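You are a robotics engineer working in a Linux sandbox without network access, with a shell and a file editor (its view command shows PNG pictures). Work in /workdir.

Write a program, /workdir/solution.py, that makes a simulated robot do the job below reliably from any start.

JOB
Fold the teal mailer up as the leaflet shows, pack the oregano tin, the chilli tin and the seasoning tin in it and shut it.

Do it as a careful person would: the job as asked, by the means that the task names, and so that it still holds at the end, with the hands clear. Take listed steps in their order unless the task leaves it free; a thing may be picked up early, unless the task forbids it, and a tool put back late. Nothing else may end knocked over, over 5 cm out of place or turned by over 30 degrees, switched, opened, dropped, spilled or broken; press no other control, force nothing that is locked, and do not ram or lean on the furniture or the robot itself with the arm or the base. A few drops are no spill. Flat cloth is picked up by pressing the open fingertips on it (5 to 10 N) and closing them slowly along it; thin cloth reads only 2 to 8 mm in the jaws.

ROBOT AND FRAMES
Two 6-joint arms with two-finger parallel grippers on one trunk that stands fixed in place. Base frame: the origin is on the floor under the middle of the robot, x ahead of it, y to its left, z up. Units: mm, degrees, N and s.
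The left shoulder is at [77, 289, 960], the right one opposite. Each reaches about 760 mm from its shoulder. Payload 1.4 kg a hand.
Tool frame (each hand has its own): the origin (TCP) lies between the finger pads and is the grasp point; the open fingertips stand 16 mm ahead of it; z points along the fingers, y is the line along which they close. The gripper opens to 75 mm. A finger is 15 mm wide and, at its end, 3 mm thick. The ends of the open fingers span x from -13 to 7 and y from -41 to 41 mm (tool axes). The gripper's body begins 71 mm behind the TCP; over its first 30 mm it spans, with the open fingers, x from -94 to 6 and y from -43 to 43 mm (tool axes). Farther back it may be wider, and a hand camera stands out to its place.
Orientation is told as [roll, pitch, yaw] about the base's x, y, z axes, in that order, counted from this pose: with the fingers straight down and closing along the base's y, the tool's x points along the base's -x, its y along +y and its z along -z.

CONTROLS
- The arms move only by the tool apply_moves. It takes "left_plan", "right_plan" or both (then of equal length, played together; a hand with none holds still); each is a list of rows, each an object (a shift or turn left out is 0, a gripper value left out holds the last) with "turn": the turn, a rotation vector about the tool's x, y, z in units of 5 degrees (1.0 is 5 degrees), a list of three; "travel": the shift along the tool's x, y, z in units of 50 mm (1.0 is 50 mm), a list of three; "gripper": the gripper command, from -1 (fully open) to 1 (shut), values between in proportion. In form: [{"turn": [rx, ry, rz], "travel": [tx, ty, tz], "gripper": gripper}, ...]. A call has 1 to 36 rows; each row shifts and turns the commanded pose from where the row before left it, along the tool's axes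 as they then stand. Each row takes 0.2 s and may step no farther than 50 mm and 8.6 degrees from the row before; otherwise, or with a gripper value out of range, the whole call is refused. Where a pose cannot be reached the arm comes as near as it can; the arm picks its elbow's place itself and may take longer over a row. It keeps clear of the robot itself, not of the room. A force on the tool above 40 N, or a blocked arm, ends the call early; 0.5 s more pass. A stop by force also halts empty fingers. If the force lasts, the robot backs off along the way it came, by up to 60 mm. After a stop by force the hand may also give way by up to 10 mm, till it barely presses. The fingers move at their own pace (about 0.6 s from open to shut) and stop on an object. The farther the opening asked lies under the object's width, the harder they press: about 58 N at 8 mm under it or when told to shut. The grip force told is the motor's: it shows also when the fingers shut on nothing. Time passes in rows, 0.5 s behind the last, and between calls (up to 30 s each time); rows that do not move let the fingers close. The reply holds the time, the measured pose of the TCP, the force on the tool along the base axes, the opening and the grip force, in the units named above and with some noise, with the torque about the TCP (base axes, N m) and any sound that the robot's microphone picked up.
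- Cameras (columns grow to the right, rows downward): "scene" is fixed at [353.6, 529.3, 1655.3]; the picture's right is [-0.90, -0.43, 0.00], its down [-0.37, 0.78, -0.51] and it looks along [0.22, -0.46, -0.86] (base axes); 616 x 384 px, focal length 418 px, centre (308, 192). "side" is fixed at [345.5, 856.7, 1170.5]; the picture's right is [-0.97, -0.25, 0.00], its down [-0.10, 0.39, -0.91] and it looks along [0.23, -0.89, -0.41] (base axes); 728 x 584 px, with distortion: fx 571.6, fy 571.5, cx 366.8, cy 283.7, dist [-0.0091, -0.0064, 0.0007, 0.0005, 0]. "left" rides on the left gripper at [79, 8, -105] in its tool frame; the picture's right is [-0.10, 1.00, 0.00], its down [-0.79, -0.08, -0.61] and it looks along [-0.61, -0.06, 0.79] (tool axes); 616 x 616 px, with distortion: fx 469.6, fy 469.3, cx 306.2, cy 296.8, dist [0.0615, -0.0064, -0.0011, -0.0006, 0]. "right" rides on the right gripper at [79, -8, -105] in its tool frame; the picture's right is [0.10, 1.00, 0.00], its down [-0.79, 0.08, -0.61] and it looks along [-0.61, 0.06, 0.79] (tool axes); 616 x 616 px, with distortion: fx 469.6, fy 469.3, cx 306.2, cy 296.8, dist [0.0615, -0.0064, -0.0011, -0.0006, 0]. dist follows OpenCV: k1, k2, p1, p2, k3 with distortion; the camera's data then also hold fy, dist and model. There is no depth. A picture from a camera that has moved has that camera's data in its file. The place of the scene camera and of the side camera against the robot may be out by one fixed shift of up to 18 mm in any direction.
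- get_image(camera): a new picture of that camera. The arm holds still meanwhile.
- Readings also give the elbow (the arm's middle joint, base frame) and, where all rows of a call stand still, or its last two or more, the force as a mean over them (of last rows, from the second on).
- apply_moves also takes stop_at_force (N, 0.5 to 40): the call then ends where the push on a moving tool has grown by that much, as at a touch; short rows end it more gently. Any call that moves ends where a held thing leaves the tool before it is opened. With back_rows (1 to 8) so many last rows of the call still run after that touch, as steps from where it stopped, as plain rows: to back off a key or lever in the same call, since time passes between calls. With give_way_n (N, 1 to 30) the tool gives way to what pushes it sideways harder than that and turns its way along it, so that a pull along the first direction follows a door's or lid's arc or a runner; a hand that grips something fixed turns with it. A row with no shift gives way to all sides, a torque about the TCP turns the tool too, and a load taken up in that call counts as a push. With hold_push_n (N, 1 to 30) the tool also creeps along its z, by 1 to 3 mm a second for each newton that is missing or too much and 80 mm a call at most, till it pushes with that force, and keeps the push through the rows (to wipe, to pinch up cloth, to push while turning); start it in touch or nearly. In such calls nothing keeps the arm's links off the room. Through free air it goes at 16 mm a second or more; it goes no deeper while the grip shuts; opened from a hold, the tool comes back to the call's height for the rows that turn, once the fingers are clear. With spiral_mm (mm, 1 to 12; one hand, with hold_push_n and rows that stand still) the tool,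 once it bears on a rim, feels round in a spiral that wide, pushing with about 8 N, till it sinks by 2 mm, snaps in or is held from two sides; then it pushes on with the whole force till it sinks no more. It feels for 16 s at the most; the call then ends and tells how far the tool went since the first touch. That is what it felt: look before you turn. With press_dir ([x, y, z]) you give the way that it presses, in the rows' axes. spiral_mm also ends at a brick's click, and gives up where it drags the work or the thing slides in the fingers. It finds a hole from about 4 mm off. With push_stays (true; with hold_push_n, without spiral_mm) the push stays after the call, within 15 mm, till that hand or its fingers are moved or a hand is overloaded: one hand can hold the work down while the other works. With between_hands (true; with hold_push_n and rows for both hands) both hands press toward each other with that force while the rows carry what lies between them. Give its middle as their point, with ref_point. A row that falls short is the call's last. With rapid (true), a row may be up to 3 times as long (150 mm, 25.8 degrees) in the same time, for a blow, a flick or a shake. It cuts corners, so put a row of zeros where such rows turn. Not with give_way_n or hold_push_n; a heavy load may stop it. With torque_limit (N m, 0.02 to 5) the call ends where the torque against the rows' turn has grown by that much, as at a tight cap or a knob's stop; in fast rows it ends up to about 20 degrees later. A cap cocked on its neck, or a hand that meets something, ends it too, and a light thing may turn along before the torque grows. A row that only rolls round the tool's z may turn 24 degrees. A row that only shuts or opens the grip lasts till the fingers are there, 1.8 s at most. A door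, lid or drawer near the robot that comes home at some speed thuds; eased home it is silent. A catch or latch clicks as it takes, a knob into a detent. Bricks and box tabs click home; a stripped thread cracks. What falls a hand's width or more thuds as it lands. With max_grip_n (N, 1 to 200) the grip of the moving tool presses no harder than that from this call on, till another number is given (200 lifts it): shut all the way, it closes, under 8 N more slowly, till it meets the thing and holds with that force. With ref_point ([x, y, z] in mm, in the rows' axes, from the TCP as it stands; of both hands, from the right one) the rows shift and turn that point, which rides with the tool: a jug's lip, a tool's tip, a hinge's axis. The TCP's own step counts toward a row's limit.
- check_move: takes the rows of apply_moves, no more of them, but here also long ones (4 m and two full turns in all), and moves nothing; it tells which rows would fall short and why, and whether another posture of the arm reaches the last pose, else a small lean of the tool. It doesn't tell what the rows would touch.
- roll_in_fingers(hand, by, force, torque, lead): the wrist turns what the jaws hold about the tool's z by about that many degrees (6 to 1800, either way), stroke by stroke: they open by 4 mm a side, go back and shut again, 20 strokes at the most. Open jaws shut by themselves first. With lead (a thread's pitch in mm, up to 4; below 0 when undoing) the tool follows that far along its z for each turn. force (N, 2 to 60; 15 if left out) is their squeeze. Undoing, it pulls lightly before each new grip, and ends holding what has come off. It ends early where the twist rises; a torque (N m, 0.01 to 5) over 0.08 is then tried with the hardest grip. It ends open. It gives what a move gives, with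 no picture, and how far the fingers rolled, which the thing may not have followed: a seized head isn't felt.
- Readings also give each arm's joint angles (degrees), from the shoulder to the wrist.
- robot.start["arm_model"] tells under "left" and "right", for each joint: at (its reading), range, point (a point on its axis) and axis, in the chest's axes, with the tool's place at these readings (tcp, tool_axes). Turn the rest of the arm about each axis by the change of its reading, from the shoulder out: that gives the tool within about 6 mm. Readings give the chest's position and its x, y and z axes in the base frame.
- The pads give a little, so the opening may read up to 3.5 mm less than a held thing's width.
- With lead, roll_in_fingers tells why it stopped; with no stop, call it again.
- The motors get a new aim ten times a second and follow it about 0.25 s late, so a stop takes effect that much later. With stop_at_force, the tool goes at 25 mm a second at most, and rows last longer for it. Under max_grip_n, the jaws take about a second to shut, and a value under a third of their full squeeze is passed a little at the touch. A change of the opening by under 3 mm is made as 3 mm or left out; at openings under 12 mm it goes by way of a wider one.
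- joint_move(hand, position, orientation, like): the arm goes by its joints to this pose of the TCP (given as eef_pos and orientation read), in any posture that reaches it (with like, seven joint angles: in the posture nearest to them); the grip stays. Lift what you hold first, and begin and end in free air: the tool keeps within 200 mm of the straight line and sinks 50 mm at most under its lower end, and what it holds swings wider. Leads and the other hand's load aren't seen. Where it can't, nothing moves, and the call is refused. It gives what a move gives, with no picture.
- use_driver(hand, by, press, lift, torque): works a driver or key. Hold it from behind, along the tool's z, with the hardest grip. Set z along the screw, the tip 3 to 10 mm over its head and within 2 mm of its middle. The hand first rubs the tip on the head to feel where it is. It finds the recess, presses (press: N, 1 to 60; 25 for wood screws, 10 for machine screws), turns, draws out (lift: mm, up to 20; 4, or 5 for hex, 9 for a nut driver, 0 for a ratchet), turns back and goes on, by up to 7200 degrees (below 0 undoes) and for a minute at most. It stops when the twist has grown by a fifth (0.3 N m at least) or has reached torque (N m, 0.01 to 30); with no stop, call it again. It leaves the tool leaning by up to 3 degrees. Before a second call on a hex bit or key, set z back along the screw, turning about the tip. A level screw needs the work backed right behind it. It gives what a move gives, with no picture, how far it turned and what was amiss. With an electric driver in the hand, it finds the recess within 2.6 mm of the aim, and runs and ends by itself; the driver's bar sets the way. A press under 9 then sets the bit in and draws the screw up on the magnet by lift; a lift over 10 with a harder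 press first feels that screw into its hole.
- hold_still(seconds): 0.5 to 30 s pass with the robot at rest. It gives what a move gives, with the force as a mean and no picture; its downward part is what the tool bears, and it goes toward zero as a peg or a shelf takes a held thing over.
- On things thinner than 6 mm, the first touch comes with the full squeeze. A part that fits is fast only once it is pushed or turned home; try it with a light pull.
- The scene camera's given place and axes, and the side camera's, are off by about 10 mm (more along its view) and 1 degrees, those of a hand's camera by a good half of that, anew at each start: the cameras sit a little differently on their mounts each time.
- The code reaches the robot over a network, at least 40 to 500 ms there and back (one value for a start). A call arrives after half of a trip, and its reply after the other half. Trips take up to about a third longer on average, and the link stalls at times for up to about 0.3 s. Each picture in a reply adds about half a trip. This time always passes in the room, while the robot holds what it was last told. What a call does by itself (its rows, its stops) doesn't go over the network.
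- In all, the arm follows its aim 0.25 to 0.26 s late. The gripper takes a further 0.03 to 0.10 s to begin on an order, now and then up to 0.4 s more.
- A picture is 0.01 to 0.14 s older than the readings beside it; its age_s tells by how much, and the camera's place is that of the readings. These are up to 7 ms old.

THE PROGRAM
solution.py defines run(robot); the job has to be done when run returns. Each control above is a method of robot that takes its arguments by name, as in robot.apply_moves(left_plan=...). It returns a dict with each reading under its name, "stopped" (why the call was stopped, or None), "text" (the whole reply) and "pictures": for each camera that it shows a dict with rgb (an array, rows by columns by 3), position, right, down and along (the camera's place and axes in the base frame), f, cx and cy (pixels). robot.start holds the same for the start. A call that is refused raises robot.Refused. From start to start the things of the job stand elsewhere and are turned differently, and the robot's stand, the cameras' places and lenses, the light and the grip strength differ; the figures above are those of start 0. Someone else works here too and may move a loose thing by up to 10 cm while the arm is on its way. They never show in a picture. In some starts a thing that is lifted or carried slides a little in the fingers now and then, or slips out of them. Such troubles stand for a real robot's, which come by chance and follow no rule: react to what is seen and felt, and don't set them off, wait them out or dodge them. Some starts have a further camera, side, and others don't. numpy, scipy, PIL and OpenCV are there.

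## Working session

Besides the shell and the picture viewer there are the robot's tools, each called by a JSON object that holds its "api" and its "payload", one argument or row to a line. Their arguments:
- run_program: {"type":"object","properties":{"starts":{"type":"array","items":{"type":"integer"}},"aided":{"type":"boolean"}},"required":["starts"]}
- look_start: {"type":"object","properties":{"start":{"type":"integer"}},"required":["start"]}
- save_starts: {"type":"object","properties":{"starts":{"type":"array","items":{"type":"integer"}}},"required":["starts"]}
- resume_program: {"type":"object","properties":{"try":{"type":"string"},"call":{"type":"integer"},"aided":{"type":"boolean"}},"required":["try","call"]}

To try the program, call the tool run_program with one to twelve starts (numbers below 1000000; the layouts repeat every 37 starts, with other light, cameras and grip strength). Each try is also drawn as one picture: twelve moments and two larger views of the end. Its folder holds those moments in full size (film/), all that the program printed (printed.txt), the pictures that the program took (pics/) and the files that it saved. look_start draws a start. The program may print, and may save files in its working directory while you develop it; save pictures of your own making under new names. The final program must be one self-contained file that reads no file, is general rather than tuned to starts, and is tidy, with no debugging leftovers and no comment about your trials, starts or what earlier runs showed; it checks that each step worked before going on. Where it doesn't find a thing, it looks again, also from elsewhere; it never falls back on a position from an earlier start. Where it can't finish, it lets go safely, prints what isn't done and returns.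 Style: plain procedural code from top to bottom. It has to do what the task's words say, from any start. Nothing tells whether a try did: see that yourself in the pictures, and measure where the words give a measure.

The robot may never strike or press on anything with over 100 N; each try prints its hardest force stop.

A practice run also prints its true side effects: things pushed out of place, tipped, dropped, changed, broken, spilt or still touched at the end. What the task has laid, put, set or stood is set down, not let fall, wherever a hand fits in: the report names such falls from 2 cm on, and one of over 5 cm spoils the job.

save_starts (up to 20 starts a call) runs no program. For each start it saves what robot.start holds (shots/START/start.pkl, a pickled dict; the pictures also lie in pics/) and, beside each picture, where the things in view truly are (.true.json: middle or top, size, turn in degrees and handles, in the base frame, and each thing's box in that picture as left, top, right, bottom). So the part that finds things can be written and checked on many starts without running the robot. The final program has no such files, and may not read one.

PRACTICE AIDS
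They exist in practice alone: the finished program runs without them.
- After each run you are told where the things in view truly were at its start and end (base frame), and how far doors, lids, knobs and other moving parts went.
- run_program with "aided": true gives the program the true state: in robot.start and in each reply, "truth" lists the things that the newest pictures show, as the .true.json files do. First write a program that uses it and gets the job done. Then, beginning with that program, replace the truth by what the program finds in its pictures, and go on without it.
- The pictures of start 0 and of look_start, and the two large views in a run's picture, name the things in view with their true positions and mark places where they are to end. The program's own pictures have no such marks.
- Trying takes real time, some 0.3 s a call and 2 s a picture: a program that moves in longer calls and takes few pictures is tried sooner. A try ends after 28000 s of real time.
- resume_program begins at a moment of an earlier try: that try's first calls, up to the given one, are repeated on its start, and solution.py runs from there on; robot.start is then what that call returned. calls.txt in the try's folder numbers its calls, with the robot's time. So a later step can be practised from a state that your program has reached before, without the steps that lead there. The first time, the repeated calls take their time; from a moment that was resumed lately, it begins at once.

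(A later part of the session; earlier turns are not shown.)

```bash
cd /workdir && wc -l src/*.py && cat src/a_base.py src/b_vision.py
```

```text
  170 src/a_base.py
  248 src/b_vision.py
  310 src/c_motion.py
  115 src/d_place.py
  117 src/e_fold.py
  180 src/f_sides.py
  146 src/h_lid.py
   87 src/x_debug.py
 1373 total
"""Folds a roll-end mailer from its flat blank, packs three tins into it and shuts it.

Lengths are in mm and angles in degrees.  The mailer's frame has its origin on the table under the middle of the
floor, X to the right side wall and Y to the lid.
"""
import cv2
import numpy as np
from scipy.ndimage import map_coordinates
from scipy.optimize import least_squares

HANDS = ('left', 'right')
SIDE = {'left': 1, 'right': -1}
OTHER = {'left': 'right', 'right': 'left'}
OPEN, SHUT = -1., 1.
S = {}


class GiveUp(Exception):
    """A step did not work and cannot be repeated."""


# ---------------------------------------------------------------- geometry

def A(*values):
    return np.array(values, float)


X, Y, Z = np.eye(3)


def unit(v):
    return np.array(v, float) / np.linalg.norm(v, axis=-1, keepdims=True)


def sin(angle):
    return np.sin(np.radians(angle))


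def cos(angle):
    return np.cos(np.radians(angle))


def atan(y, x):
    return np.degrees(np.arctan2(y, x))


def wrap(angle):
    return (angle + 180) % 360 - 180


def turn(vector):
    """The rotation matrix of a rotation vector."""
    return cv2.Rodrigues(np.radians(np.array(vector, float)))[0]


def turn_of(R):
    """The rotation vector of a rotation matrix."""
    axis = A(R[2, 1] - R[1, 2], R[0, 2] - R[2, 0], R[1, 0] - R[0, 1]) / 2
    size = np.linalg.norm(axis)
    return axis / max(size, 1e-12) * atan(size, (np.trace(R) - 1) / 2)


def Rx(angle):
    return turn([angle, 0, 0])


def Ry(angle):
    return turn([0, angle, 0])


def Rz(angle):
    return turn([0, 0, angle])


def tool_axes(fingers, camera):
    """The tool's axes with the fingers pointing one way and the camera as far as can be toward another."""
    z = unit(fingers)
    x = unit(camera - z * (camera * z).sum(-1, keepdims=True))
    return np.stack([x, np.cross(z, x), z], -1)


def lean(toward, angle):
    """Straight down, tipped by an angle toward a level direction."""
    return -Z * cos(angle) + unit(toward) * sin(angle)


# ---------------------------------------------------------------- the arms

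JOINT_RANGE = np.array([[-148, 173], [-88, 118], [2, 175], [-88, 88], [2, 178], [-118, 118]], float)
FLANGE = np.array([[0., 0, 1], [0, 1, 0], [-1, 0, 0]])
WRIST_TO_TCP = A(44, 0, 166.3)
TIP = A(.5, 0, 16)
STIFFNESS = A(80, 80, 80, 12, 15, 15)
MASSES = A(1.4, 1., .45, .4, .7)
# What may be off in an arm: its joints' zeros, gains and sag, its foot's shift and tilt, its camera's shift and tilt.
ERROR_MEAN = np.r_[np.zeros(12), 0, .04, .08, .5, .5, .1, np.zeros(12)]
ERROR_SIZE = np.r_[.4, .6, .6, 3, 2, 2, [.012] * 6, .01, .05, .1, .4, .6, .2, 25, 25, 15, .6, .8, 4, 9, 7, 9, .7, .7, .7]


def shoulder(hand):
    return A(60, 300 * SIDE[hand], 960)


def forward(hand, q):
    """The TCP's pose at these joint angles, and a point and the axis of each joint."""
    s = SIDE[hand]
    R = Rz(-s * q[0])
    points = [shoulder(hand), shoulder(hand) + 20 * R[:, 0]]
    for angle, link in ((q[1], (0, 0, 264)), (q[2] - 90, (245, 0, 60)), (q[3], (74, 0, 0))):
        R = R @ Ry(angle)
        points.append(points[-1] + R @ link)
    T = R @ Rz(s * (q[4] - 90)) @ Rx(-s * q[5]) @ FLANGE
    axes = [-s * Z, R[:, 1], R[:, 1], R[:, 1], s * R[:, 2], -s * T[:, 2]]
    return points[-1] + T @ WRIST_TO_TCP, T, np.array(points + points[-1:]), np.array(axes)


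def inverse(hand, p, R):
    """The joint angles of TCP poses, and how far they stay from the arm's limits."""
    s = SIDE[hand]
    w, U = p - R @ WRIST_TO_TCP - shoulder(hand), R @ FLANGE.T
    pan = atan(w[..., 1], w[..., 0])
    ahead = cos(pan) * U[..., 0, 0] + sin(pan) * U[..., 1, 0]
    across = cos(pan)[..., None] * U[..., 1, :] - sin(pan)[..., None] * U[..., 0, :]
    acos = lambda c: np.degrees(np.arccos(np.clip(c, -1, 1)))
    yaw, pitch, roll = 90 - acos(across[..., 0]), atan(-U[..., 2, 0], ahead), atan(-across[..., 2], across[..., 1])
    out, up = np.hypot(w[..., 0], w[..., 1]) - 20 - 74 * cos(pitch), w[..., 2] + 74 * sin(pitch)
    upper, fore, span = 264., np.hypot(245, 60), np.hypot(out, up)
    lift = atan(out, up) - acos((upper ** 2 + span ** 2 - fore ** 2) / (2 * upper * span))
    elbow = acos((span ** 2 - upper ** 2 - fore ** 2) / (2 * upper * fore)) + atan(60, 245)
    q = np.stack([-s * pan, lift, elbow, pitch - lift - elbow + 90, 90 + s * yaw, -s * roll], -1)
    return q, np.minimum(np.minimum(q - JOINT_RANGE[:, 0], JOINT_RANGE[:, 1] - q).min(-1), (upper + fore - span) / 2)


def posture(hand, p, R):
    """The joint angles of a TCP pose and the torques that gravity puts on the joints there."""
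    q = inverse(hand, p, R)[0]
    _, T, points, axes = forward(hand, q)
    centres = np.array([(points[1] + points[2]) / 2, (points[2] + points[3]) / 2, points[3], points[4], points[4] + T @ (5, 0, 60)])
    moments = [MASSES[k:] @ (centres[k:] - point) for k, point in zip((0, 0, 1, 2, 4, 4), points)]
    return q, np.cross(axes, moments)[:, 2] * 9.81e-3


def erring_pose(hand, q, torques, error):
    """Where an arm with these errors truly holds its TCP."""
    p, R = forward(hand, q + error[:6] + error[6:12] * (q - (30, 30, 100, 30, 90, 0)) - error[12:18] * torques)[:2]
    tilt = turn(error[21:24])
    return shoulder(hand) + error[18:21] + tilt @ (p - shoulder(hand)), tilt @ R


def true_pose(hand, p, R):
    """Where the TCP truly is when it reads p and R."""
    q, torques = posture(hand, p, R)
    p0, R0 = forward(hand, q)[:2]
    p1, R1 = erring_pose(hand, q, torques, S['error'][hand])
    return p + p1 - p0, R1 @ R0.T @ R


def reading_for(hand, p, R):
    """What the TCP has to read in order to be at p and R."""
    aim, axes = p, R
    for _ in range(3):
        got, got_axes = true_pose(hand, aim, axes)
        aim, axes = aim + p - got, R @ got_axes.T @ axes
    return aim, axes


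def reading(hand, reply=None):
    reply = reply or S['reply']
    roll, pitch, yaw = reply[hand + '_orientation']
    return A(*reply[hand + '_eef_pos']), Rz(yaw) @ Ry(pitch) @ Rx(roll) @ np.diag([-1., 1, -1])


# ---------------------------------------------------------------- the mailer and how it is seen

CARD = 2.9
TABLE = 740.

def mirrored(half):
    return half + [(-x, y) for x, y in reversed(half)]

# name: (parent, a point of the crease, crease axis, outline), in the flat blank's own frame
PANELS = {
    'floor': (None, (0, 59), (-1, 0), [(98.3, -59), (98.3, 59), (-98.3, 59), (-98.3, -59)]),
    'front': ('floor', (0, -59), (-1, 0), mirrored([(4, -111.8), (8, -114.5), (11, -122), (95.6, -122), (95.6, -59)])),
    'back': ('floor', (0, 59), (1, 0), mirrored([(95.6, 59), (95.6, 122)])),
    'lid': ('back', (0, 122), (1, 0), mirrored([(87, 122), (87, 236.2)])),
    'tuck': ('lid', (0, 236.2), (1, 0), mirrored([(82, 236.2), (82, 272), (79.5, 282), (72, 289.5), (62, 292)])),
}
for _side, _s in (('R', 1), ('L', -1)):
    for _name, _parent, _x, _outline in (
            ('front ear', 'front', 95, [(95, -120), (125, -118), (150, -104), (150, -64), (148, -62), (95, -62)]),
            ('back ear', 'back', 95, [(95, 62), (148, 62), (150, 64), (150, 104), (125, 118), (95, 120)]),
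            ('outer', 'floor', 98.3, [(98.3, -60.5), (161.4, -60.5), (161.4, 60.5), (98.3, 60.5)]),
            ('top', 'outer ' + _side, 161.4, [(161.4, -56.5), (168, -56.5), (168, 56.5), (161.4, 56.5)]),
            ('inner', 'top ' + _side, 168, [(168, -56.3), (229.5, -53.5), (229.5, 53.5), (168, 56.3)]),
            ('wing', 'lid', 87, [(87, 124), (100, 127.5), (110, 133), (120, 142), (130, 155), (140.5, 173),
                                 (140.5, 210.5), (87, 229)])):
        PANELS[_name + ' ' + _side] = (_parent, (_s * _x, 0), (0, -_s), [(_s * x, y) for x, y in _outline][::_s])
SLOTS = [[(x - 2.2, y - 12), (x - 2.2, y + 12), (x + 2.2, y + 12), (x + 2.2, y - 12)]
         for x in (-91.7, 91.7) for y in (-31, 31)]


def edge_samples(name, spacing=5.):
    """Points along a panel's rim, their outward normals, and whether the rim is cut there or a crease."""
    creases = [(A(*v[1]), A(*v[2])) for k, v in PANELS.items() if v[0] and name in (k, v[0])]
    others = [np.float32(v[3]) for k, v in PANELS.items() if k == PANELS[name][0] or v[0] == name]
    points, normals, cut = [], [], []
    for loop in [PANELS[name][3]] + (SLOTS if name == 'floor' else []):
        for a, b in zip(np.array(loop, float), np.roll(np.array(loop, float), -1, 0)):
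            count = max(1, int(np.linalg.norm(b - a) / spacing))
            normal = unit([b[1] - a[1], a[0] - b[0]])
            for k in range(count):
                p = a + (b - a) * (k + .5) / count
                points.append([*p, 0])
                normals.append([*normal, 0])
                cut.append(all(cv2.pointPolygonTest(o, tuple(p + .4 * normal), False) < 0 for o in others))
    return np.array(points), np.array(normals), np.array(cut)


EDGES = {name: edge_samples(name) for name in PANELS}


def panel_poses(angles):
    """Each panel's turn and shift, from its middle plane in the flat blank to the mailer's frame."""
    poses = {None: (np.eye(3), A(0, 0, CARD / 2))}
    for name, (parent, point, axis, _) in PANELS.items():
        R, t = poses[parent]
        fold = turn(A(*axis, 0) * angles.get(name, 0.))
        poses[name] = (R @ fold, t + R @ (A(*point, 0) - fold @ A(*point, 0)))
    del poses[None]
    return poses


def pixels(pic, P):
    """Pixels of points given in the camera's axes."""
    z = np.maximum(P[..., 2], 1.)
    x, y = P[..., 0] / z, P[..., 1] / z
    k1, k2, p1, p2, k3 = pic.get('dist', np.zeros(5))
    r2 = np.minimum(x * x + y * y, 2.)
    d = 1 + r2 * (k1 + r2 * (k2 + r2 * k3))
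    u = x * d + 2 * p1 * x * y + p2 * (r2 + 2 * x * x)
    v = y * d + 2 * p2 * x * y + p1 * (r2 + 2 * y * y)
    return np.stack([pic['f'] * u + pic['cx'], pic.get('fy', pic['f']) * v + pic['cy']], -1)


def rays(pic, uv):
    """Directions of pixels in the camera's axes."""
    K = np.array([[pic['f'], 0, pic['cx']], [0, pic.get('fy', pic['f']), pic['cy']], [0, 0, 1]])
    xy = cv2.undistortPoints(np.array(uv, float).reshape(-1, 1, 2), K, np.array(pic.get('dist', np.zeros(5)), float))
    return np.c_[xy.reshape(-1, 2), np.ones(len(xy))]


def camera_pose(pic):
    u, _, v = np.linalg.svd(np.array([pic['right'], pic['down'], pic['along']], float).T)
    return A(*pic['position']), u @ v


def colours(pic):
    """Adds to a picture how teal each pixel is, and masks of the card and of the robot's dark parts."""
    if 'teal' not in pic:
        rgb = cv2.GaussianBlur(np.array(pic['rgb'], np.float32), (0, 0), .7)
        r, g, b = rgb[..., 0], rgb[..., 1], rgb[..., 2]
        pic['teal'] = np.minimum(g, b * 1.15) - r
        pic['light'] = g
        pic['card'] = (pic['teal'] > .27 * g + 3) & (b < 1.45 * g)
        grey = (rgb.max(2) - rgb.min(2) < .3 * g + 8) & ~pic['card']
        dark = grey & (g < .6 * np.percentile(g, 85))
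        pic['robot'] = cv2.morphologyEx(dark.astype(np.uint8), cv2.MORPH_OPEN, np.ones((7, 7), np.uint8))
    return pic


def first_hit(poses, eye, points):
    """For the rays from the eye through the points: how far along (1 is the point) they first meet card, and which panel."""
    best, which = np.full(len(points), np.inf), np.full(len(points), -1)
    for index, (name, (R, t)) in enumerate(poses.items()):
        e, d = (eye - t) @ R, (points - eye) @ R
        s = (np.sign(e[2]) * CARD / 2 - e[2]) / np.where(abs(d[:, 2]) < 1e-9, 1e-9, d[:, 2])
        x, y = e[0] + s * d[:, 0], e[1] + s * d[:, 1]
        inside = np.zeros(len(points), bool)
        outline = PANELS[name][3]
        for (x0, y0), (x1, y1) in zip(outline, outline[1:] + outline[:1]):
            if y0 != y1:
                inside ^= ((y0 > y) != (y1 > y)) & (x < x0 + (y - y0) * (x1 - x0) / (y1 - y0))
        hit = inside & (s > 0) & (s < best)
        best[hit], which[hit] = s[hit], index
    return best, which


def visible_edges(pic, eye, axes, angles):
    """Rim points of the faces that the camera sees, and where they and their outward normals fall in the picture."""
    poses = panel_poses(angles)
    local, index, world, out, cut, facing = [], [], [], [], [], []
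    for k, (name, (R, t)) in enumerate(poses.items()):
        p, n, c = EDGES[name]
        side = np.sign((eye - t) @ R[:, 2])
        p = p + A(0, 0, side * CARD / 2)
        w = p @ R.T + t
        local.append(p), index.append(np.full(len(p), k)), world.append(w), out.append(n @ R.T), cut.append(c)
        facing.append(abs((eye - w) @ R[:, 2]) / np.linalg.norm(eye - w, axis=1))
    local, index, world, out, cut, facing = map(np.concatenate, (local, index, world, out, cut, facing))
    along = np.cross(out, np.array([R[:, 2] for R, _ in poses.values()])[index])
    C = (world - eye) @ axes
    uv = pixels(pic, C)
    tangent = pixels(pic, C + along @ axes) - uv
    normal = tangent[:, ::-1] * (1, -1) / np.maximum(np.linalg.norm(tangent, axis=1, keepdims=True), 1e-6)
    normal *= np.sign(((pixels(pic, C + out @ axes) - uv) * normal).sum(1))[:, None]
    h, w = pic['rgb'].shape[:2]
    keep = (C[:, 2] > 30) & (facing > .12) & (uv > 4).all(1) & (uv < (w - 5, h - 5)).all(1)
    keep &= (abs(C[:, :2]) < 1.1 * C[:, 2:]).all(1) & (np.linalg.norm(tangent, axis=1) > .2 * pic['f'] / C[:, 2])
    local, index, world, out, cut, uv, normal, C = (a[keep] for a in (local, index, world, out, cut, uv, normal, C))
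    shift = (np.c_[normal, np.zeros(len(uv))] * C[:, 2:] / pic['f']) @ axes.T
    seen = (first_hit(poses, eye, world - 1.5 * shift)[1] == index) & (first_hit(poses, eye, world + 3 * shift)[0] > .97)
    behind = first_hit(poses, eye, world + (3 + 1.2 * CARD * pic['f'] / C[:, 2:]) * shift)[1] >= 0
    rim = ((eye - world) * out).sum(1) / np.linalg.norm(eye - world, axis=1) * CARD * pic['f'] / C[:, 2]
    use = seen & np.where(cut, ~behind | (rim > 1.), ~behind & (rim < 0))
    return {'local': local[use], 'index': index[use], 'uv': uv[use], 'normal': normal[use]}


def find_edges(pic, edges, reach):
    """For each rim point, how far along its normal the teal ends in the picture, and whether that was seen."""
    s = np.arange(-reach - 3, reach + 3.1, .5)
    at = edges['uv'][:, None] + s[None, :, None] * edges['normal'][:, None]
    take = lambda key, order: map_coordinates(pic[key], [at[..., 1], at[..., 0]], order=order, mode='nearest')
    teal, light, robot = take('teal', 1), take('light', 1), take('robot', 0)
    drop = teal[:, 4:-8] - teal[:, 8:-4]
    inner, level = teal[:, 1:-11], light[:, 1:-11]
    outer = np.minimum(teal[:, 9:-3], teal[:, 11:-1])
    good = (inner > .22 * level + 2) & (outer < .6 * inner) & (robot[:, 12:] == 0) & (robot[:, :-12] == 0) & (robot[:, 9:-3] == 0)
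    score = np.where(good, np.minimum(drop / np.maximum(inner, 1), .6) + .001 * drop, 0) * np.exp(-.5 * (s[6:-6] / reach) ** 2)
    k = score.argmax(1)
    rows = np.arange(len(k))
    found = score[rows, k] > .15
    window = np.clip(k[:, None] + 6 + np.arange(-5, 6), 0, len(s) - 1)
    profile = np.clip(teal[rows[:, None], window] / np.maximum(inner[rows, k], 1)[:, None], 0, 1)
    profile = np.minimum.accumulate(profile, axis=1)
    floor = profile[:, -1:]
    width = ((profile - floor) / np.maximum(1 - floor, .2)).sum(1)
    hidden = robot[:, len(s) // 2 - 6:len(s) // 2 + 7].any(1)
    return s[k + 6] + (width - 5.5) * .5, found, hidden


def fit_mailer(views, place, angles, free={}, slack=(8., 3.), reaches=(20, 12, 7, 4, 3)):
    """Fits the mailer's place, its free creases and a small error of each camera to the card's edges in the views.

    A view is a picture with the camera's place, its axes and how far they may be off.  free and slack tell how far
    each crease and the mailer's place and turn may be off.
    """
    names = list(free)
    shared = 3 + len(names)
    sigma = np.r_[slack[0], slack[0], slack[1], [free[n] for n in names], np.repeat([s for v in views for s in v[3]], 3)]

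    def folded(x):
        return {**angles, **{n: angles.get(n, 0.) + d for n, d in zip(names, x[3:])}}

    def camera(x, k):
        own, F = x[shared + 6 * k:][:6], Rz(place[2] + x[2])
        return F.T @ (views[k][1] + own[:3] - A(*(place[:2] + x[:2]), TABLE)), F.T @ turn(own[3:]) @ views[k][2]

    def project(x, edges):
        poses = list(panel_poses(folded(x)).values())
        turns, shifts = np.array([p[0] for p in poses]), np.array([p[1] for p in poses])
        along = []
        for k, e in enumerate(edges):
            eye, axes = camera(x, k)
            points = np.einsum('nij,nj->ni', turns[e['index']], e['local']) + shifts[e['index']]
            along.append((pixels(views[k][0], (points - eye) @ axes) * e['normal']).sum(1))
        return np.concatenate(along)

    x = np.zeros(len(sigma))
    for reach in reaches:
        edges = [visible_edges(colours(v[0]), *camera(x, k), folded(x)) for k, v in enumerate(views)]
        offset, found, hidden = map(np.concatenate, zip(*[find_edges(v[0], e, reach) for v, e in zip(views, edges)]))
        base = project(x, edges)
        J = np.array([(project(x + .02 * d, edges) - base) / .02 for d in np.eye(len(x))]).T
        step = np.zeros(len(x))
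        for scale in (.5, .35, .25, .2, .2):
            weight = found / (1 + ((offset - J @ step) / (scale * reach)) ** 2) ** 2 / (1.5 + .15 * reach) ** 2
            H = J.T @ (J * weight[:, None]) + np.diag(sigma ** -2.)
            step = np.linalg.solve(H, J.T @ (weight * offset) - x / sigma ** 2)
        x = x + step
    good = found & (abs(offset - J @ step) < 1.5)
    seen = good | ~hidden
    index = np.concatenate([e['index'] for e in edges])
    cov = np.linalg.inv(H)
    doubt = np.sqrt(np.diag(cov))
    return {'place': place + x[:3], 'angles': folded(x), 'cov': cov, 'place doubt': doubt[:3], 'doubt': dict(zip(names, doubt[3:])),
            'cameras': [(v[1] + x[shared + 6 * k:][:3], turn(x[shared + 6 * k + 3:][:3]) @ v[2]) for k, v in enumerate(views)],
            'good': int(good.sum()), 'seen': int(seen.sum()), 'score': good.sum() - .7 * (seen & ~good).sum(),
            'counts': {n: (int(good[index == k].sum()), int(seen[index == k].sum())) for k, n in enumerate(PANELS)}}


def top_view(pic, eye, axes, layer, centre, half, cell, height, fill=0.):
    """A layer of the picture laid out on a level plane: rows run along y, columns along x."""
    steps = np.arange(-half, half + cell / 2, cell)
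    x, y = np.meshgrid(centre[0] + steps, centre[1] + steps)
    C = (np.stack([x, y, np.full_like(x, height)], -1) - eye) @ axes
    uv = np.where((abs(C[..., :2]) < 1.1 * C[..., 2:]).all(-1)[..., None], pixels(pic, C), -9).astype(np.float32)
    return cv2.remap(np.float32(layer), uv[..., 0], uv[..., 1], cv2.INTER_LINEAR, borderValue=fill)


def match_blank(views, centre, reach, yaws, cell=5.):
    """The place and turn at which the flat blank's outline best covers the teal in the views."""
    half = int(320 / cell)
    evidence = 0
    for pic, eye, axes, _ in views:
        rgb = np.float32(colours(pic)['rgb'])
        layer = pic['card'] * 1. - (rgb[..., 0] > rgb[..., 2] * 1.08 + 3) - .15 * (~pic['card'] & (pic['robot'] == 0))
        evidence = evidence + top_view(pic, eye, axes, layer, centre, (half + int(reach / cell)) * cell, cell, TABLE + CARD)
    best = (-np.inf,)
    for yaw in yaws:
        shape = np.zeros((2 * half + 1,) * 2, np.uint8)
        for _, _, _, outline in PANELS.values():
            cv2.fillPoly(shape, [np.int32(np.round((np.array(outline) @ Rz(yaw)[:2, :2].T / cell + half) * 16))], 1, shift=4)
        ring = cv2.dilate(shape, np.ones((11, 11), np.uint8)) - shape
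        score = cv2.matchTemplate(evidence, np.float32(shape), cv2.TM_CCORR) - cv2.matchTemplate(np.maximum(evidence, -.3), np.float32(ring), cv2.TM_CCORR)
        row, col = np.unravel_index(score.argmax(), score.shape)
        best = max(best, (score.max() / shape.sum(), centre[0] + (col - int(reach / cell)) * cell, centre[1] + (row - int(reach / cell)) * cell, yaw))
    return best
```

```bash
cd /workdir && cat src/c_motion.py src/d_place.py
```

```text
# ---------------------------------------------------------------- moving

# Points of a hand, in the tool's frame: camera, gripper body and wrist.
HAND_POINTS = np.array([[104, -20, -105], [104, 20, -105], [79, 0, -85], [79, 0, -125], [-94, -45, -62], [-94, 45, -62],
                        [6, -58, -71], [6, 58, -71], [-80, 0, -170], [-8, 0, -170], [-44, 40, -170], [-44, -40, -170]], float)


def mailer_frame(place=None):
    x, y, yaw = S['place'] if place is None else place
    return A(x, y, TABLE), Rz(yaw)


def in_room(point, axes, at=TIP, place=None):
    """The TCP pose that puts the tool's point 'at' on a point of the mailer's frame."""
    origin, F = mailer_frame(place)
    return origin + F @ (np.array(point, float) - axes @ at), F @ axes


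def tip_now(hand, at=TIP, force=(0, 0, 0)):
    """Where a point of the tool is now while it pushes with a force, and the tool's axes, in the mailer's frame."""
    origin, F = mailer_frame()
    p, R = bearing(hand, *true_pose(hand, *reading(hand)), -F @ force, at, False)
    return F.T @ (p + R @ at - origin), F.T @ R


def margin(hand, p, R):
    """How much room a TCP pose leaves to the arm's limits, the robot's body and the table; below 0 it is not to be had."""
    points = p[..., None, :] + HAND_POINTS @ np.swapaxes(R, -1, -2)
    body = np.maximum(points[..., 0] - 168, 800 - points[..., 2]) / 2
    return np.minimum(inverse(hand, p, R)[1], np.minimum(body, (points[..., 2] - TABLE - 5) * 2).min(-1))


def move(plans, step=25., swing=6., **options):
    """Plays lists of (position, axes, grip[, rows]) in the room's frame, one list a hand, all in step."""
    rows, aims = {h: [] for h in plans}, {h: [] for h in plans}
    last = {h: S['aim'][h] for h in plans}
    for k in range(max(map(len, plans.values()))):
        goals = {h: plan[min(k, len(plan) - 1)] for h, plan in plans.items()}
        ends = {h: reading_for(h, *goal[:2]) for h, goal in goals.items()}
        count = max(max(np.linalg.norm(ends[h][0] - last[h][0]) / step, np.linalg.norm(turn_of(last[h][1].T @ ends[h][1])) / swing,
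                        *goals[h][3:], 1) for h in plans)
        count = int(np.ceil(count - 1e-6))
        for h in plans:
            p, R = last[h]
            shift, spin = (ends[h][0] - p) / count, turn_of(R.T @ ends[h][1]) / count
            for _ in range(count):
                rows[h].append({'travel': (R.T @ shift / 50).tolist(), 'turn': (spin / 5).tolist()})
                if goals[h][2] is not None:
                    rows[h][-1]['gripper'] = float(goals[h][2])
                p, R = p + shift, R @ turn(spin)
                aims[h].append((p, R))
            last[h] = ends[h]
    total = len(rows[next(iter(plans))])
    size = int(np.ceil(total / np.ceil(total / 36)))
    for first in range(0, total, size):
        reply = S['reply'] = S['robot'].apply_moves(**{h + '_plan': rows[h][first:first + size] for h in plans}, **options)
        S['heard'] += reply['text']
        short = [h for h in plans if reply['stopped'] or h + ' hand out of reach' in reply['text']]
        for h in plans:
            S['aim'][h] = reading(h) if h in short else aims[h][min(first + size, total) - 1]
        if short:
            return False
    return True


def bearing(hand, p, R, force, at=TIP, motors=True, torque=(0, 0, 0)):
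    """The pose to aim at so that the soft arm, held up at p and R, pushes with a force at a point of the tool."""
    q = inverse(hand, p, R)[0]
    p0, R0, points, axes = forward(hand, q)
    give = S['error'][hand][12:18].clip(0) + motors * np.degrees(1 / STIFFNESS)
    p1, R1 = forward(hand, q + (np.cross(axes, p0 + R0 @ at - points) @ force + axes @ torque) / 1000 * give)[:2]
    return p + p1 - p0, R1 @ R0.T @ R


def step_to(point, axes, grip=None, rows=1, force=(0, 0, 0), at=TIP, torque=(0, 0, 0)):
    """A waypoint in the mailer's frame: where the tool's point 'at' goes, and the force it is to push with there."""
    return {'point': np.array(point, float), 'axes': axes, 'grip': grip, 'rows': rows, 'force': np.array(force, float), 'at': at, 'torque': torque}


def sweep(plans, **options):
    """Moves the hands through their waypoints, in step."""
    F = mailer_frame()[1]
    return move({h: [(*bearing(h, *in_room(w['point'], w['axes'], w['at']), F @ w['force'], w['at'], True, F @ w['torque']), w['grip'], w['rows'])
                     for w in plan] for h, plan in plans.items()}, **options)


def hover(hand, point, axes, grip=SHUT, at=TIP):
    return fly(hand, *in_room(point, axes, at), grip)


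def by_joints(hand, start, end, count=6):
    """Poses on the way from one pose to another with the tip on a straight line and the wrist's joints turning evenly."""
    (p0, R0), (p1, R1) = start, end
    q0, q1 = inverse(hand, p0, R0)[0], inverse(hand, p1, R1)[0]
    return [(p0 + (p1 - p0) * k / count, forward(hand, q0 + (q1 - q0) * k / count)[1]) for k in range(1, count)] + [end]


def fly(hand, p, R, grip=None):
    """Goes straight to a pose through free air, once more from where the hand reads if it did not get there."""
    for _ in range(3):
        start = true_pose(hand, *S['aim'][hand])
        count = int(max(np.linalg.norm(p - start[0]) / 40, np.linalg.norm(turn_of(start[1].T @ R)) / 7)) + 1
        move({hand: [(*pose, grip) for pose in by_joints(hand, start, (p, R), count)]}, step=48., swing=8.3)
        S['aim'][hand], aim = reading(hand), S['aim'][hand]
        there, axes = true_pose(hand, *reading(hand))
        if np.linalg.norm(there - p) < 6 and np.linalg.norm(turn_of(axes.T @ R)) < 3:
            S['aim'][hand] = aim
            return True
    return False


def park(hand, grip=None):
    """Takes a hand out of the way, to its own side."""
    s = SIDE[hand]
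    return fly(hand, A(300, 40 + 440 * s, TABLE + 200), tool_axes(lean(X, 15), -X), grip)


# ---------------------------------------------------------------- looking

def snap(camera):
    """A new view: the picture, where its camera truly is, and how far that may be off."""
    pic = colours(dict(S['robot'].get_image(camera=camera)['pictures'][camera]))
    if camera not in HANDS:
        return (pic, *S['fixed'].get(camera, (*camera_pose(pic), (15., 1.5))))
    eye, axes = camera_pose(pic)
    pic['mount'] = S['mount'][camera]
    R = axes @ pic['mount'][1].T
    pic['reading'] = eye - R @ pic['mount'][0], R
    return (pic, *mounted(pic, true_pose(camera, *pic['reading']), S['error'][camera]), (1., .25))


def mounted(pic, pose, error):
    """The pose of a hand's camera when the TCP has this pose."""
    p, R = pose
    return p + R @ (pic['mount'][0] + error[24:27]), R @ turn(error[27:30]) @ pic['mount'][1]


def fingertip_pixel(pics, error):
    """Where the end of the shut fingers stands out against the card, or None."""
    u, v = np.int32(pixels(pics[0], tip_in_camera(pics[0], error)))
    finger = np.mean([~pic['card'][v - 25:v + 30, u - 30:u + 31] for pic in pics], 0) > .7
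    rows = np.flatnonzero(finger.sum(1) >= 4)
    if len(pics) < 5 or not len(rows) or not 3 < rows[0] < 45:
        return None
    return A(u - 30 + np.nonzero(finger[rows[0] + 1:rows[0] + 5])[1].mean(), v - 25 + rows[0] - .5)


def tip_in_camera(pic, error):
    eye, axes = mounted(pic, (np.zeros(3), np.eye(3)), error)
    return (A(4.8, 0, 15.5) - eye) @ axes


def solve_arm(hand, shots):
    """The arm's errors that best explain where its camera was found in pictures of the blank, and what is left over."""
    pics = [pic for pic, _ in shots]
    postures = [posture(hand, *pic['reading']) for pic in pics]
    weights = [np.linalg.inv(np.linalg.cholesky(fit['cov'][3:, 3:] + np.diag([.5] * 3 + [.1] * 3) ** 2)) for _, fit in shots]
    tip = fingertip_pixel(pics, S['error'][hand])

    def residuals(error):
        parts = []
        for (pic, fit), (q, torques), weight in zip(shots, postures, weights):
            eye, axes = mounted(pic, erring_pose(hand, q, torques, error), error)
            parts.append(weight @ np.r_[fit['cameras'][0][0] - eye, turn_of(fit['cameras'][0][1] @ axes.T)])
        if tip is not None:
            parts.append(pixels(pics[0], tip_in_camera(pics[0], error)) - tip)
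        return np.r_[np.concatenate(parts), (error - ERROR_MEAN) / ERROR_SIZE]

    result = least_squares(residuals, S['error'][hand], x_scale=ERROR_SIZE, loss='soft_l1', f_scale=2., max_nfev=8)
    return result.x, np.sqrt((result.fun[:6 * len(shots)].reshape(-1, 6) ** 2).mean(1))


def camera_from_blank(view, spread):
    """Fits a camera's pose to the flat blank at its known place; None if the picture does not bear that out."""
    pic, eye, axes, _ = view
    best = fit_mailer([(pic, eye, axes, spread)], S['place'], {}, slack=(.01, .01), reaches=(30, 20, 12, 7, 4, 3))
    if best['good'] < .75 * best['seen']:
        _, x, y, yaw = match_blank([view], S['place'][:2], 70, S['place'][2] + np.arange(-10, 11, 2), 4.)
        back = Rz(S['place'][2] - yaw)
        moved = (pic, mailer_frame()[0] + back @ (eye - A(x, y, TABLE)), back @ axes, spread)
        best = max(best, fit_mailer([moved], S['place'], {}, slack=(.01, .01), reaches=(20, 12, 7, 4, 3, 3)), key=lambda f: f['score'])
    return best if best['good'] > max(60, .7 * best['seen']) else None


def calibration_poses(hand, count):
    """Poses over the blank, as unlike each other as the arm allows, from which the camera sees much of its rim."""
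    random = np.random.default_rng(0)
    origin, F = mailer_frame()
    toward = unit((origin - shoulder(hand)) * (1, 1, 0))
    pool = []
    for _ in range(2500):
        p = origin + A(*random.uniform(-170, 170, 2), random.uniform(65, 170))
        R = tool_axes(lean(Rz(random.uniform(-180, 180)) @ X, random.uniform(0, 45)), Rz(random.uniform(-110, 110)) @ -toward)
        eye, sight = p + R @ (79, 0, -105), R @ (-.45, 0, .89)
        spot = F.T @ (eye + sight * (TABLE - eye[2]) / min(sight[2], -.01) - origin)
        points = p + HAND_POINTS @ R.T
        if sight[2] < -.6 and abs(spot[0]) < 150 and -70 < spot[1] < 200 and points[:, 0].max() < origin[0] + 190 \
                and points[:, 2].min() > TABLE + 60 and margin(hand, p, R) > 12:
            pool.append((p, R, inverse(hand, p, R)[0] * (2, 2, 1.5, 1, 1.3, .7)))
    if len(pool) < count:
        raise GiveUp('the %s hand cannot look at the blank' % hand)
    chosen = [max(pool, key=lambda c: c[0][2] - 150 * (c[1] @ (-.45, 0, .89))[2])]
    while len(chosen) < count:
        chosen.append(max(pool, key=lambda c: min(np.linalg.norm(c[2] - d[2]) for d in chosen)))
    tour = [chosen.pop(0)]
    while chosen:
        tour.append(chosen.pop(int(np.argmin([np.linalg.norm(c[2] - tour[-1][2]) for c in chosen]))))
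    return [pose[:2] for pose in tour]


def calibrate(hand, count=12):
    """Learns how the arm and its camera are off by looking at the flat blank from many sides."""
    shots = []
    for pose in calibration_poses(hand, count):
        fly(hand, *pose, SHUT)
        view = snap(hand)
        fit = camera_from_blank(view, (25., 5.) if len(shots) < 3 else (12., 4.))
        if fit:
            shots.append((view[0], fit))
            S['error'][hand], misfit = solve_arm(hand, shots)
            LOG('cal', hand, fit['good'], fit['seen'], misfit.round(1))
        else:
            LOG('cal', hand, 'no fit')
    return len(shots) >= .7 * count and (misfit > 2.5).sum() <= 1


def begin(robot):
    S.clear()
    S.update(robot=robot, reply=robot.start, heard='', fixed={}, angles={}, error={h: ERROR_MEAN.copy() for h in HANDS},
             aim={h: reading(h, robot.start) for h in HANDS}, mount={})
    for hand in HANDS:
        if hand in robot.start.get('pictures', {}):
            (p, R), (eye, axes) = reading(hand), camera_pose(robot.start['pictures'][hand])
            S['mount'][hand] = R.T @ (eye - p), R.T @ axes


def look(cameras, free={}, guesses=({},), slack=(8., 3.)):
    """Takes new pictures and corrects the mailer's place and the free creases by them, starting from each guess."""
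    views = [snap(camera) for camera in cameras]
    fit = max((fit_mailer(views, S['place'], {**S['angles'], **guess}, free, slack) for guess in guesses), key=lambda f: f['score'])
    SEEN(views, fit)
    if fit['good'] > max(25, .5 * fit['seen']):
        if 'holder' in S:
            (hand, point, axes, force), (old, F), (new, G) = S['holder'], mailer_frame(), mailer_frame(fit['place'])
            S['holder'] = hand, G.T @ (old + F @ point - new), G.T @ F @ axes, force
        S['place'], S['angles'] = fit['place'], fit['angles']
        return fit
    return None


def hand_points(p, R):
    """Points of a hand and its wrist, for TCP poses."""
    return p[..., None, :] + np.r_[HAND_POINTS, [TIP, (-20, 0, -30), (-44, 0, -120), (-44, 0, -230)]] @ np.swapaxes(R, -1, -2)


def survey(hand, target, sight, distance=340., grip=SHUT):
    """Brings a hand's camera to look at a point of the mailer's frame, as nearly along a direction as the arms allow."""
    random, (origin, F) = np.random.default_rng(0), mailer_frame()
    sights = unit(F @ unit(sight) + random.normal(0, .22, (3000, 3)))
    R = tool_axes(sights, random.normal(size=(3000, 3))) @ Ry(24)
    p = origin + F @ target - distance * sights - R @ (79, 0, -105)
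    points, others = hand_points(p, R), hand_points(*true_pose(OTHER[hand], *reading(OTHER[hand])))
    clear = np.minimum(np.linalg.norm(points[:, :, None] - others, axis=-1).min((1, 2)) - 85, S['far'] - points[..., 0].max(1))
    clear = np.minimum(clear, np.linalg.norm(points[:, :, None] - origin - card_points(S['angles'], 8) @ F.T, axis=-1).min((1, 2)) - 45)
    turning = abs(inverse(hand, p, R)[0] - inverse(hand, *reading(hand))[0]).max(1)
    best = np.argmax(np.minimum(np.minimum(margin(hand, p, R), clear), 10) + 25 * sights @ F @ unit(sight) - .015 * turning)
    fly(hand, p[best], R[best], grip)


def opening(width):
    """The gripper's command for an opening."""
    return 1 - width / 37.5


def fingertip(axes, width, toward):
    """The end of the finger that lies farther toward a direction, in the tool's frame."""
    return TIP + A(0, (width / 2 + 1) * np.sign(axes[:, 1] @ toward), 0)


def hold(hand, x, y, axes, force=16):
    """Presses the mailer on the table with the shut fingertips."""
    hover(hand, (x, y, 60), axes)
    sweep({hand: [step_to((x, y, 10), axes), step_to((x, y, 2), axes, rows=2), step_to((x, y, 2), axes, rows=4, force=-force * Z)]})
    S['holder'] = hand, A(x, y, 2), axes, force


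def braced(hand, plan, **options):
    """Moves one hand through its waypoints while the hand that holds the mailer pushes back against it."""
    def against(w):
        _, point, axes, press = S['holder']
        force = -.7 * w['force'] * (1, 1, 0)
        return step_to(point, axes, force=force - press * Z, torque=np.cross(w['point'] - point, force) * (0, 0, 'rest' in S))

    return sweep({hand: plan, **({OTHER[hand]: [against(w) for w in plan]} if 'holder' in S else {})}, **options)


def given(point):
    """How far a point of the mailer has gone along with the fingers that grip it."""
    if 'rest' not in S:
        return np.zeros(3)
    (p0, R0), (p1, R1), F = S['rest'], reading(S['holder'][0]), mailer_frame()[1]
    return 1.3 * (F.T @ (p1 - p0) + np.cross(F.T @ np.radians(turn_of(R1 @ R0.T)), point - S['holder'][1]))


def let_go(height=90):
    """Lifts the hand that holds the mailer."""
    hand, point, axes, _ = S.pop('holder')
    sweep({hand: [step_to(point + 4 * Z, axes, rows=4), step_to(point + height * Z, axes)]})


# ---------------------------------------------------------------- moving the mailer about

CELL = 5.
GRID = A(500, 80), 600


def room_at(xy):
    """How far points of the table are from anything that stands on it."""
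    index = np.int32(np.clip(np.round((xy[..., :2] - GRID[0] + GRID[1]) / CELL), 0, len(S['room']) - 1))
    return S['room'][index[..., 1], index[..., 0]]


def placed(places, points):
    """Where points of the mailer's frame lie on the table for each of many places."""
    c, s = cos(places[..., 2:]), sin(places[..., 2:])
    return np.stack([places[..., :1] + c * points[..., 0] - s * points[..., 1], places[..., 1:2] + s * points[..., 0] + c * points[..., 1]], -1)


def card_points(angles, every=3):
    """Points along the rims of all panels, in the mailer's frame."""
    return np.concatenate([EDGES[name][0][::every] @ R.T + t for name, (R, t) in panel_poses(angles).items()])


def room_for(places, points):
    """How much room the mailer has at each of many places, to other things and to the table's edge."""
    return np.minimum(room_at(placed(places, points)).min(-1), places[..., 0] - S['edge'] - 60)


def reach(hand, places, plan):
    """The least room to its limits that a hand has along waypoints, for each of many places of the mailer."""
    c, s, zero = cos(places[:, 2]), sin(places[:, 2]), np.zeros(len(places))
    F = np.stack([c, -s, zero, s, c, zero, zero, zero, zero + 1], -1).reshape(-1, 3, 3)
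    least = np.inf
    for w in plan:
        p, R = np.c_[places[:, :2], zero + TABLE] + F @ (w['point'] - w['axes'] @ w['at']), F @ w['axes']
        points = p[:, None] + np.r_[HAND_POINTS, [w['at']]] @ np.swapaxes(R, 1, 2)
        room = np.where(points[..., 2] < TABLE + 35, room_at(points), S['far'] - points[..., 0]).min(-1)
        least = np.minimum(least, np.minimum(margin(hand, p, R), room))
    return least


def apart(places, goal):
    return np.hypot(*(places[..., :2] - goal[:2]).T).T + 2.2 * abs(wrap(places[..., 2] - goal[2]))


def pushes():
    """Pushes on the flat blank's rim: the point, its outward normal, and the blank's places on the way, in its own frame."""
    points, normals, cut = (np.concatenate([EDGES[name][k][1::3] for name in PANELS]) for k in range(3))
    outlines = [np.float32(panel[3]) for panel in PANELS.values()]
    outside = lambda p: -max(cv2.pointPolygonTest(outline, tuple(p), True) for outline in outlines)
    centre, radius = A(0, 48), 135.
    found = []
    for point, normal in zip(points[cut, :2], normals[cut, :2]):
        if outside(point + 24 * normal) > 22 and all(abs(outside(point + 8 * normal + s * normal[::-1] * (1, -1)) - 8) < 1.5 for s in (-9, 9)):
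            for slant in (-25, 0, 25):
                force, arm = -Rz(slant)[:2, :2] @ normal, point - centre
                spin = (arm[0] * force[1] - arm[1] * force[0]) / radius ** 2 + 1e-7
                speed = np.linalg.norm(force + spin * A(-arm[1], arm[0]))
                pivot = centre + A(-force[1], force[0]) / spin
                yaws = np.degrees(spin / speed) * np.arange(0, 201, 20.)
                found.append((point, normal, np.array([[*(pivot - Rz(yaw)[:2, :2] @ pivot), yaw] for yaw in yaws])))
    return map(np.array, zip(*found))


def pushing_pose(hand, places, point, normal, side, off=4., height=0.):
    """The TCP poses with the shut fingers' flat side at a point of the rim, leaning along the rim where the reach needs it."""
    level = lambda xy: np.concatenate([xy, 0 * xy[..., :1]], -1)
    tip = level(placed(places, (point + off * normal)[..., None, :])[..., 0, :]) + (TABLE + height) * Z
    out = level(placed(places * (0, 0, 1), normal[..., None, :])[..., 0, :])
    along, arm = np.cross(Z, out), level((tip - shoulder(hand))[..., :2])
    far = np.clip((np.linalg.norm(arm, axis=-1, keepdims=True) - 420) / 250, 0, .35)
    R = tool_axes(-Z - .12 * out + far * along * (along * unit(arm)).sum(-1, keepdims=True), side * along)
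    return tip - R @ TIP, R


def best_push(goal):
    """The first of up to three pushes that bring the flat blank nearest to a place."""
    points, normals, ways = pushes()
    rim = card_points({}, 4)
    least = min(8, room_for(S['place'], rim))
    beam, best = [(S['place'], None, 0.)], (apart(S['place'], goal), None)
    for depth in range(3):
        ends = []
        for place, first, spent in beam:
            places = np.dstack([placed(place, ways[..., :2].reshape(-1, 2)).reshape(*ways.shape[:2], 2), place[2] + ways[..., 2]])
            fine = room_for(places, rim) >= least
            for hand, side in ((h, s) for h in HANDS for s in (1, -1)):
                p, R = pushing_pose(hand, places, points[:, None], normals[:, None], side, 10.)
                able = fine & (room_at(p) > 25) & (p[..., 0] > S['edge'] + 8) & (margin(hand, p, R) > 6)
                costs = np.where(np.minimum.accumulate(able, 1), apart(places, goal), np.inf)
                costs = costs[:, 1:] + spent + 12 + .6 * np.arange(len(ways[0]) - 1)
                for k in np.argsort(costs, None)[:100]:
                    i, j = np.unravel_index(k, costs.shape)
                    ends.append((costs[i, j], places[i, j + 1], first or (hand, points[i], normals[i], side, places[i, :j + 2]), spent + 12 + .6 * j))
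        beam = []
        for cost, place, first, spent in sorted(ends, key=lambda end: end[0]):
            if cost < best[0]:
                best = cost, first
            if np.isfinite(cost) and len(beam) < 14 and all(apart(place, other[0]) > 45 for other in beam):
                beam.append((place, first, spent))
    return best[1]


def push(hand, point, normal, side, way):
    """Pushes the flat blank by its rim with the shut fingertips, which slide lightly on the table."""
    def pose(place, off, height, press=0., drag=0.):
        force = -press * Z - drag * Rz(place[2]) @ A(*normal, 0)
        return (*bearing(hand, *pushing_pose(hand, place, point, normal, side, off, height), force), SHUT)

    fly(hand, *pose(way[0], 12, 50)[:2], SHUT)
    move({hand: [pose(way[0], 12, 8), (*pose(way[0], 12, 0, 2), 3)] + [(*pose(place, 3, 0, 2, 2), 2) for place in way]
          + [(*pose(way[-1], 12, 3), 3), pose(way[-1], 18, 60)]})
    S['place'] = way[-1]
```

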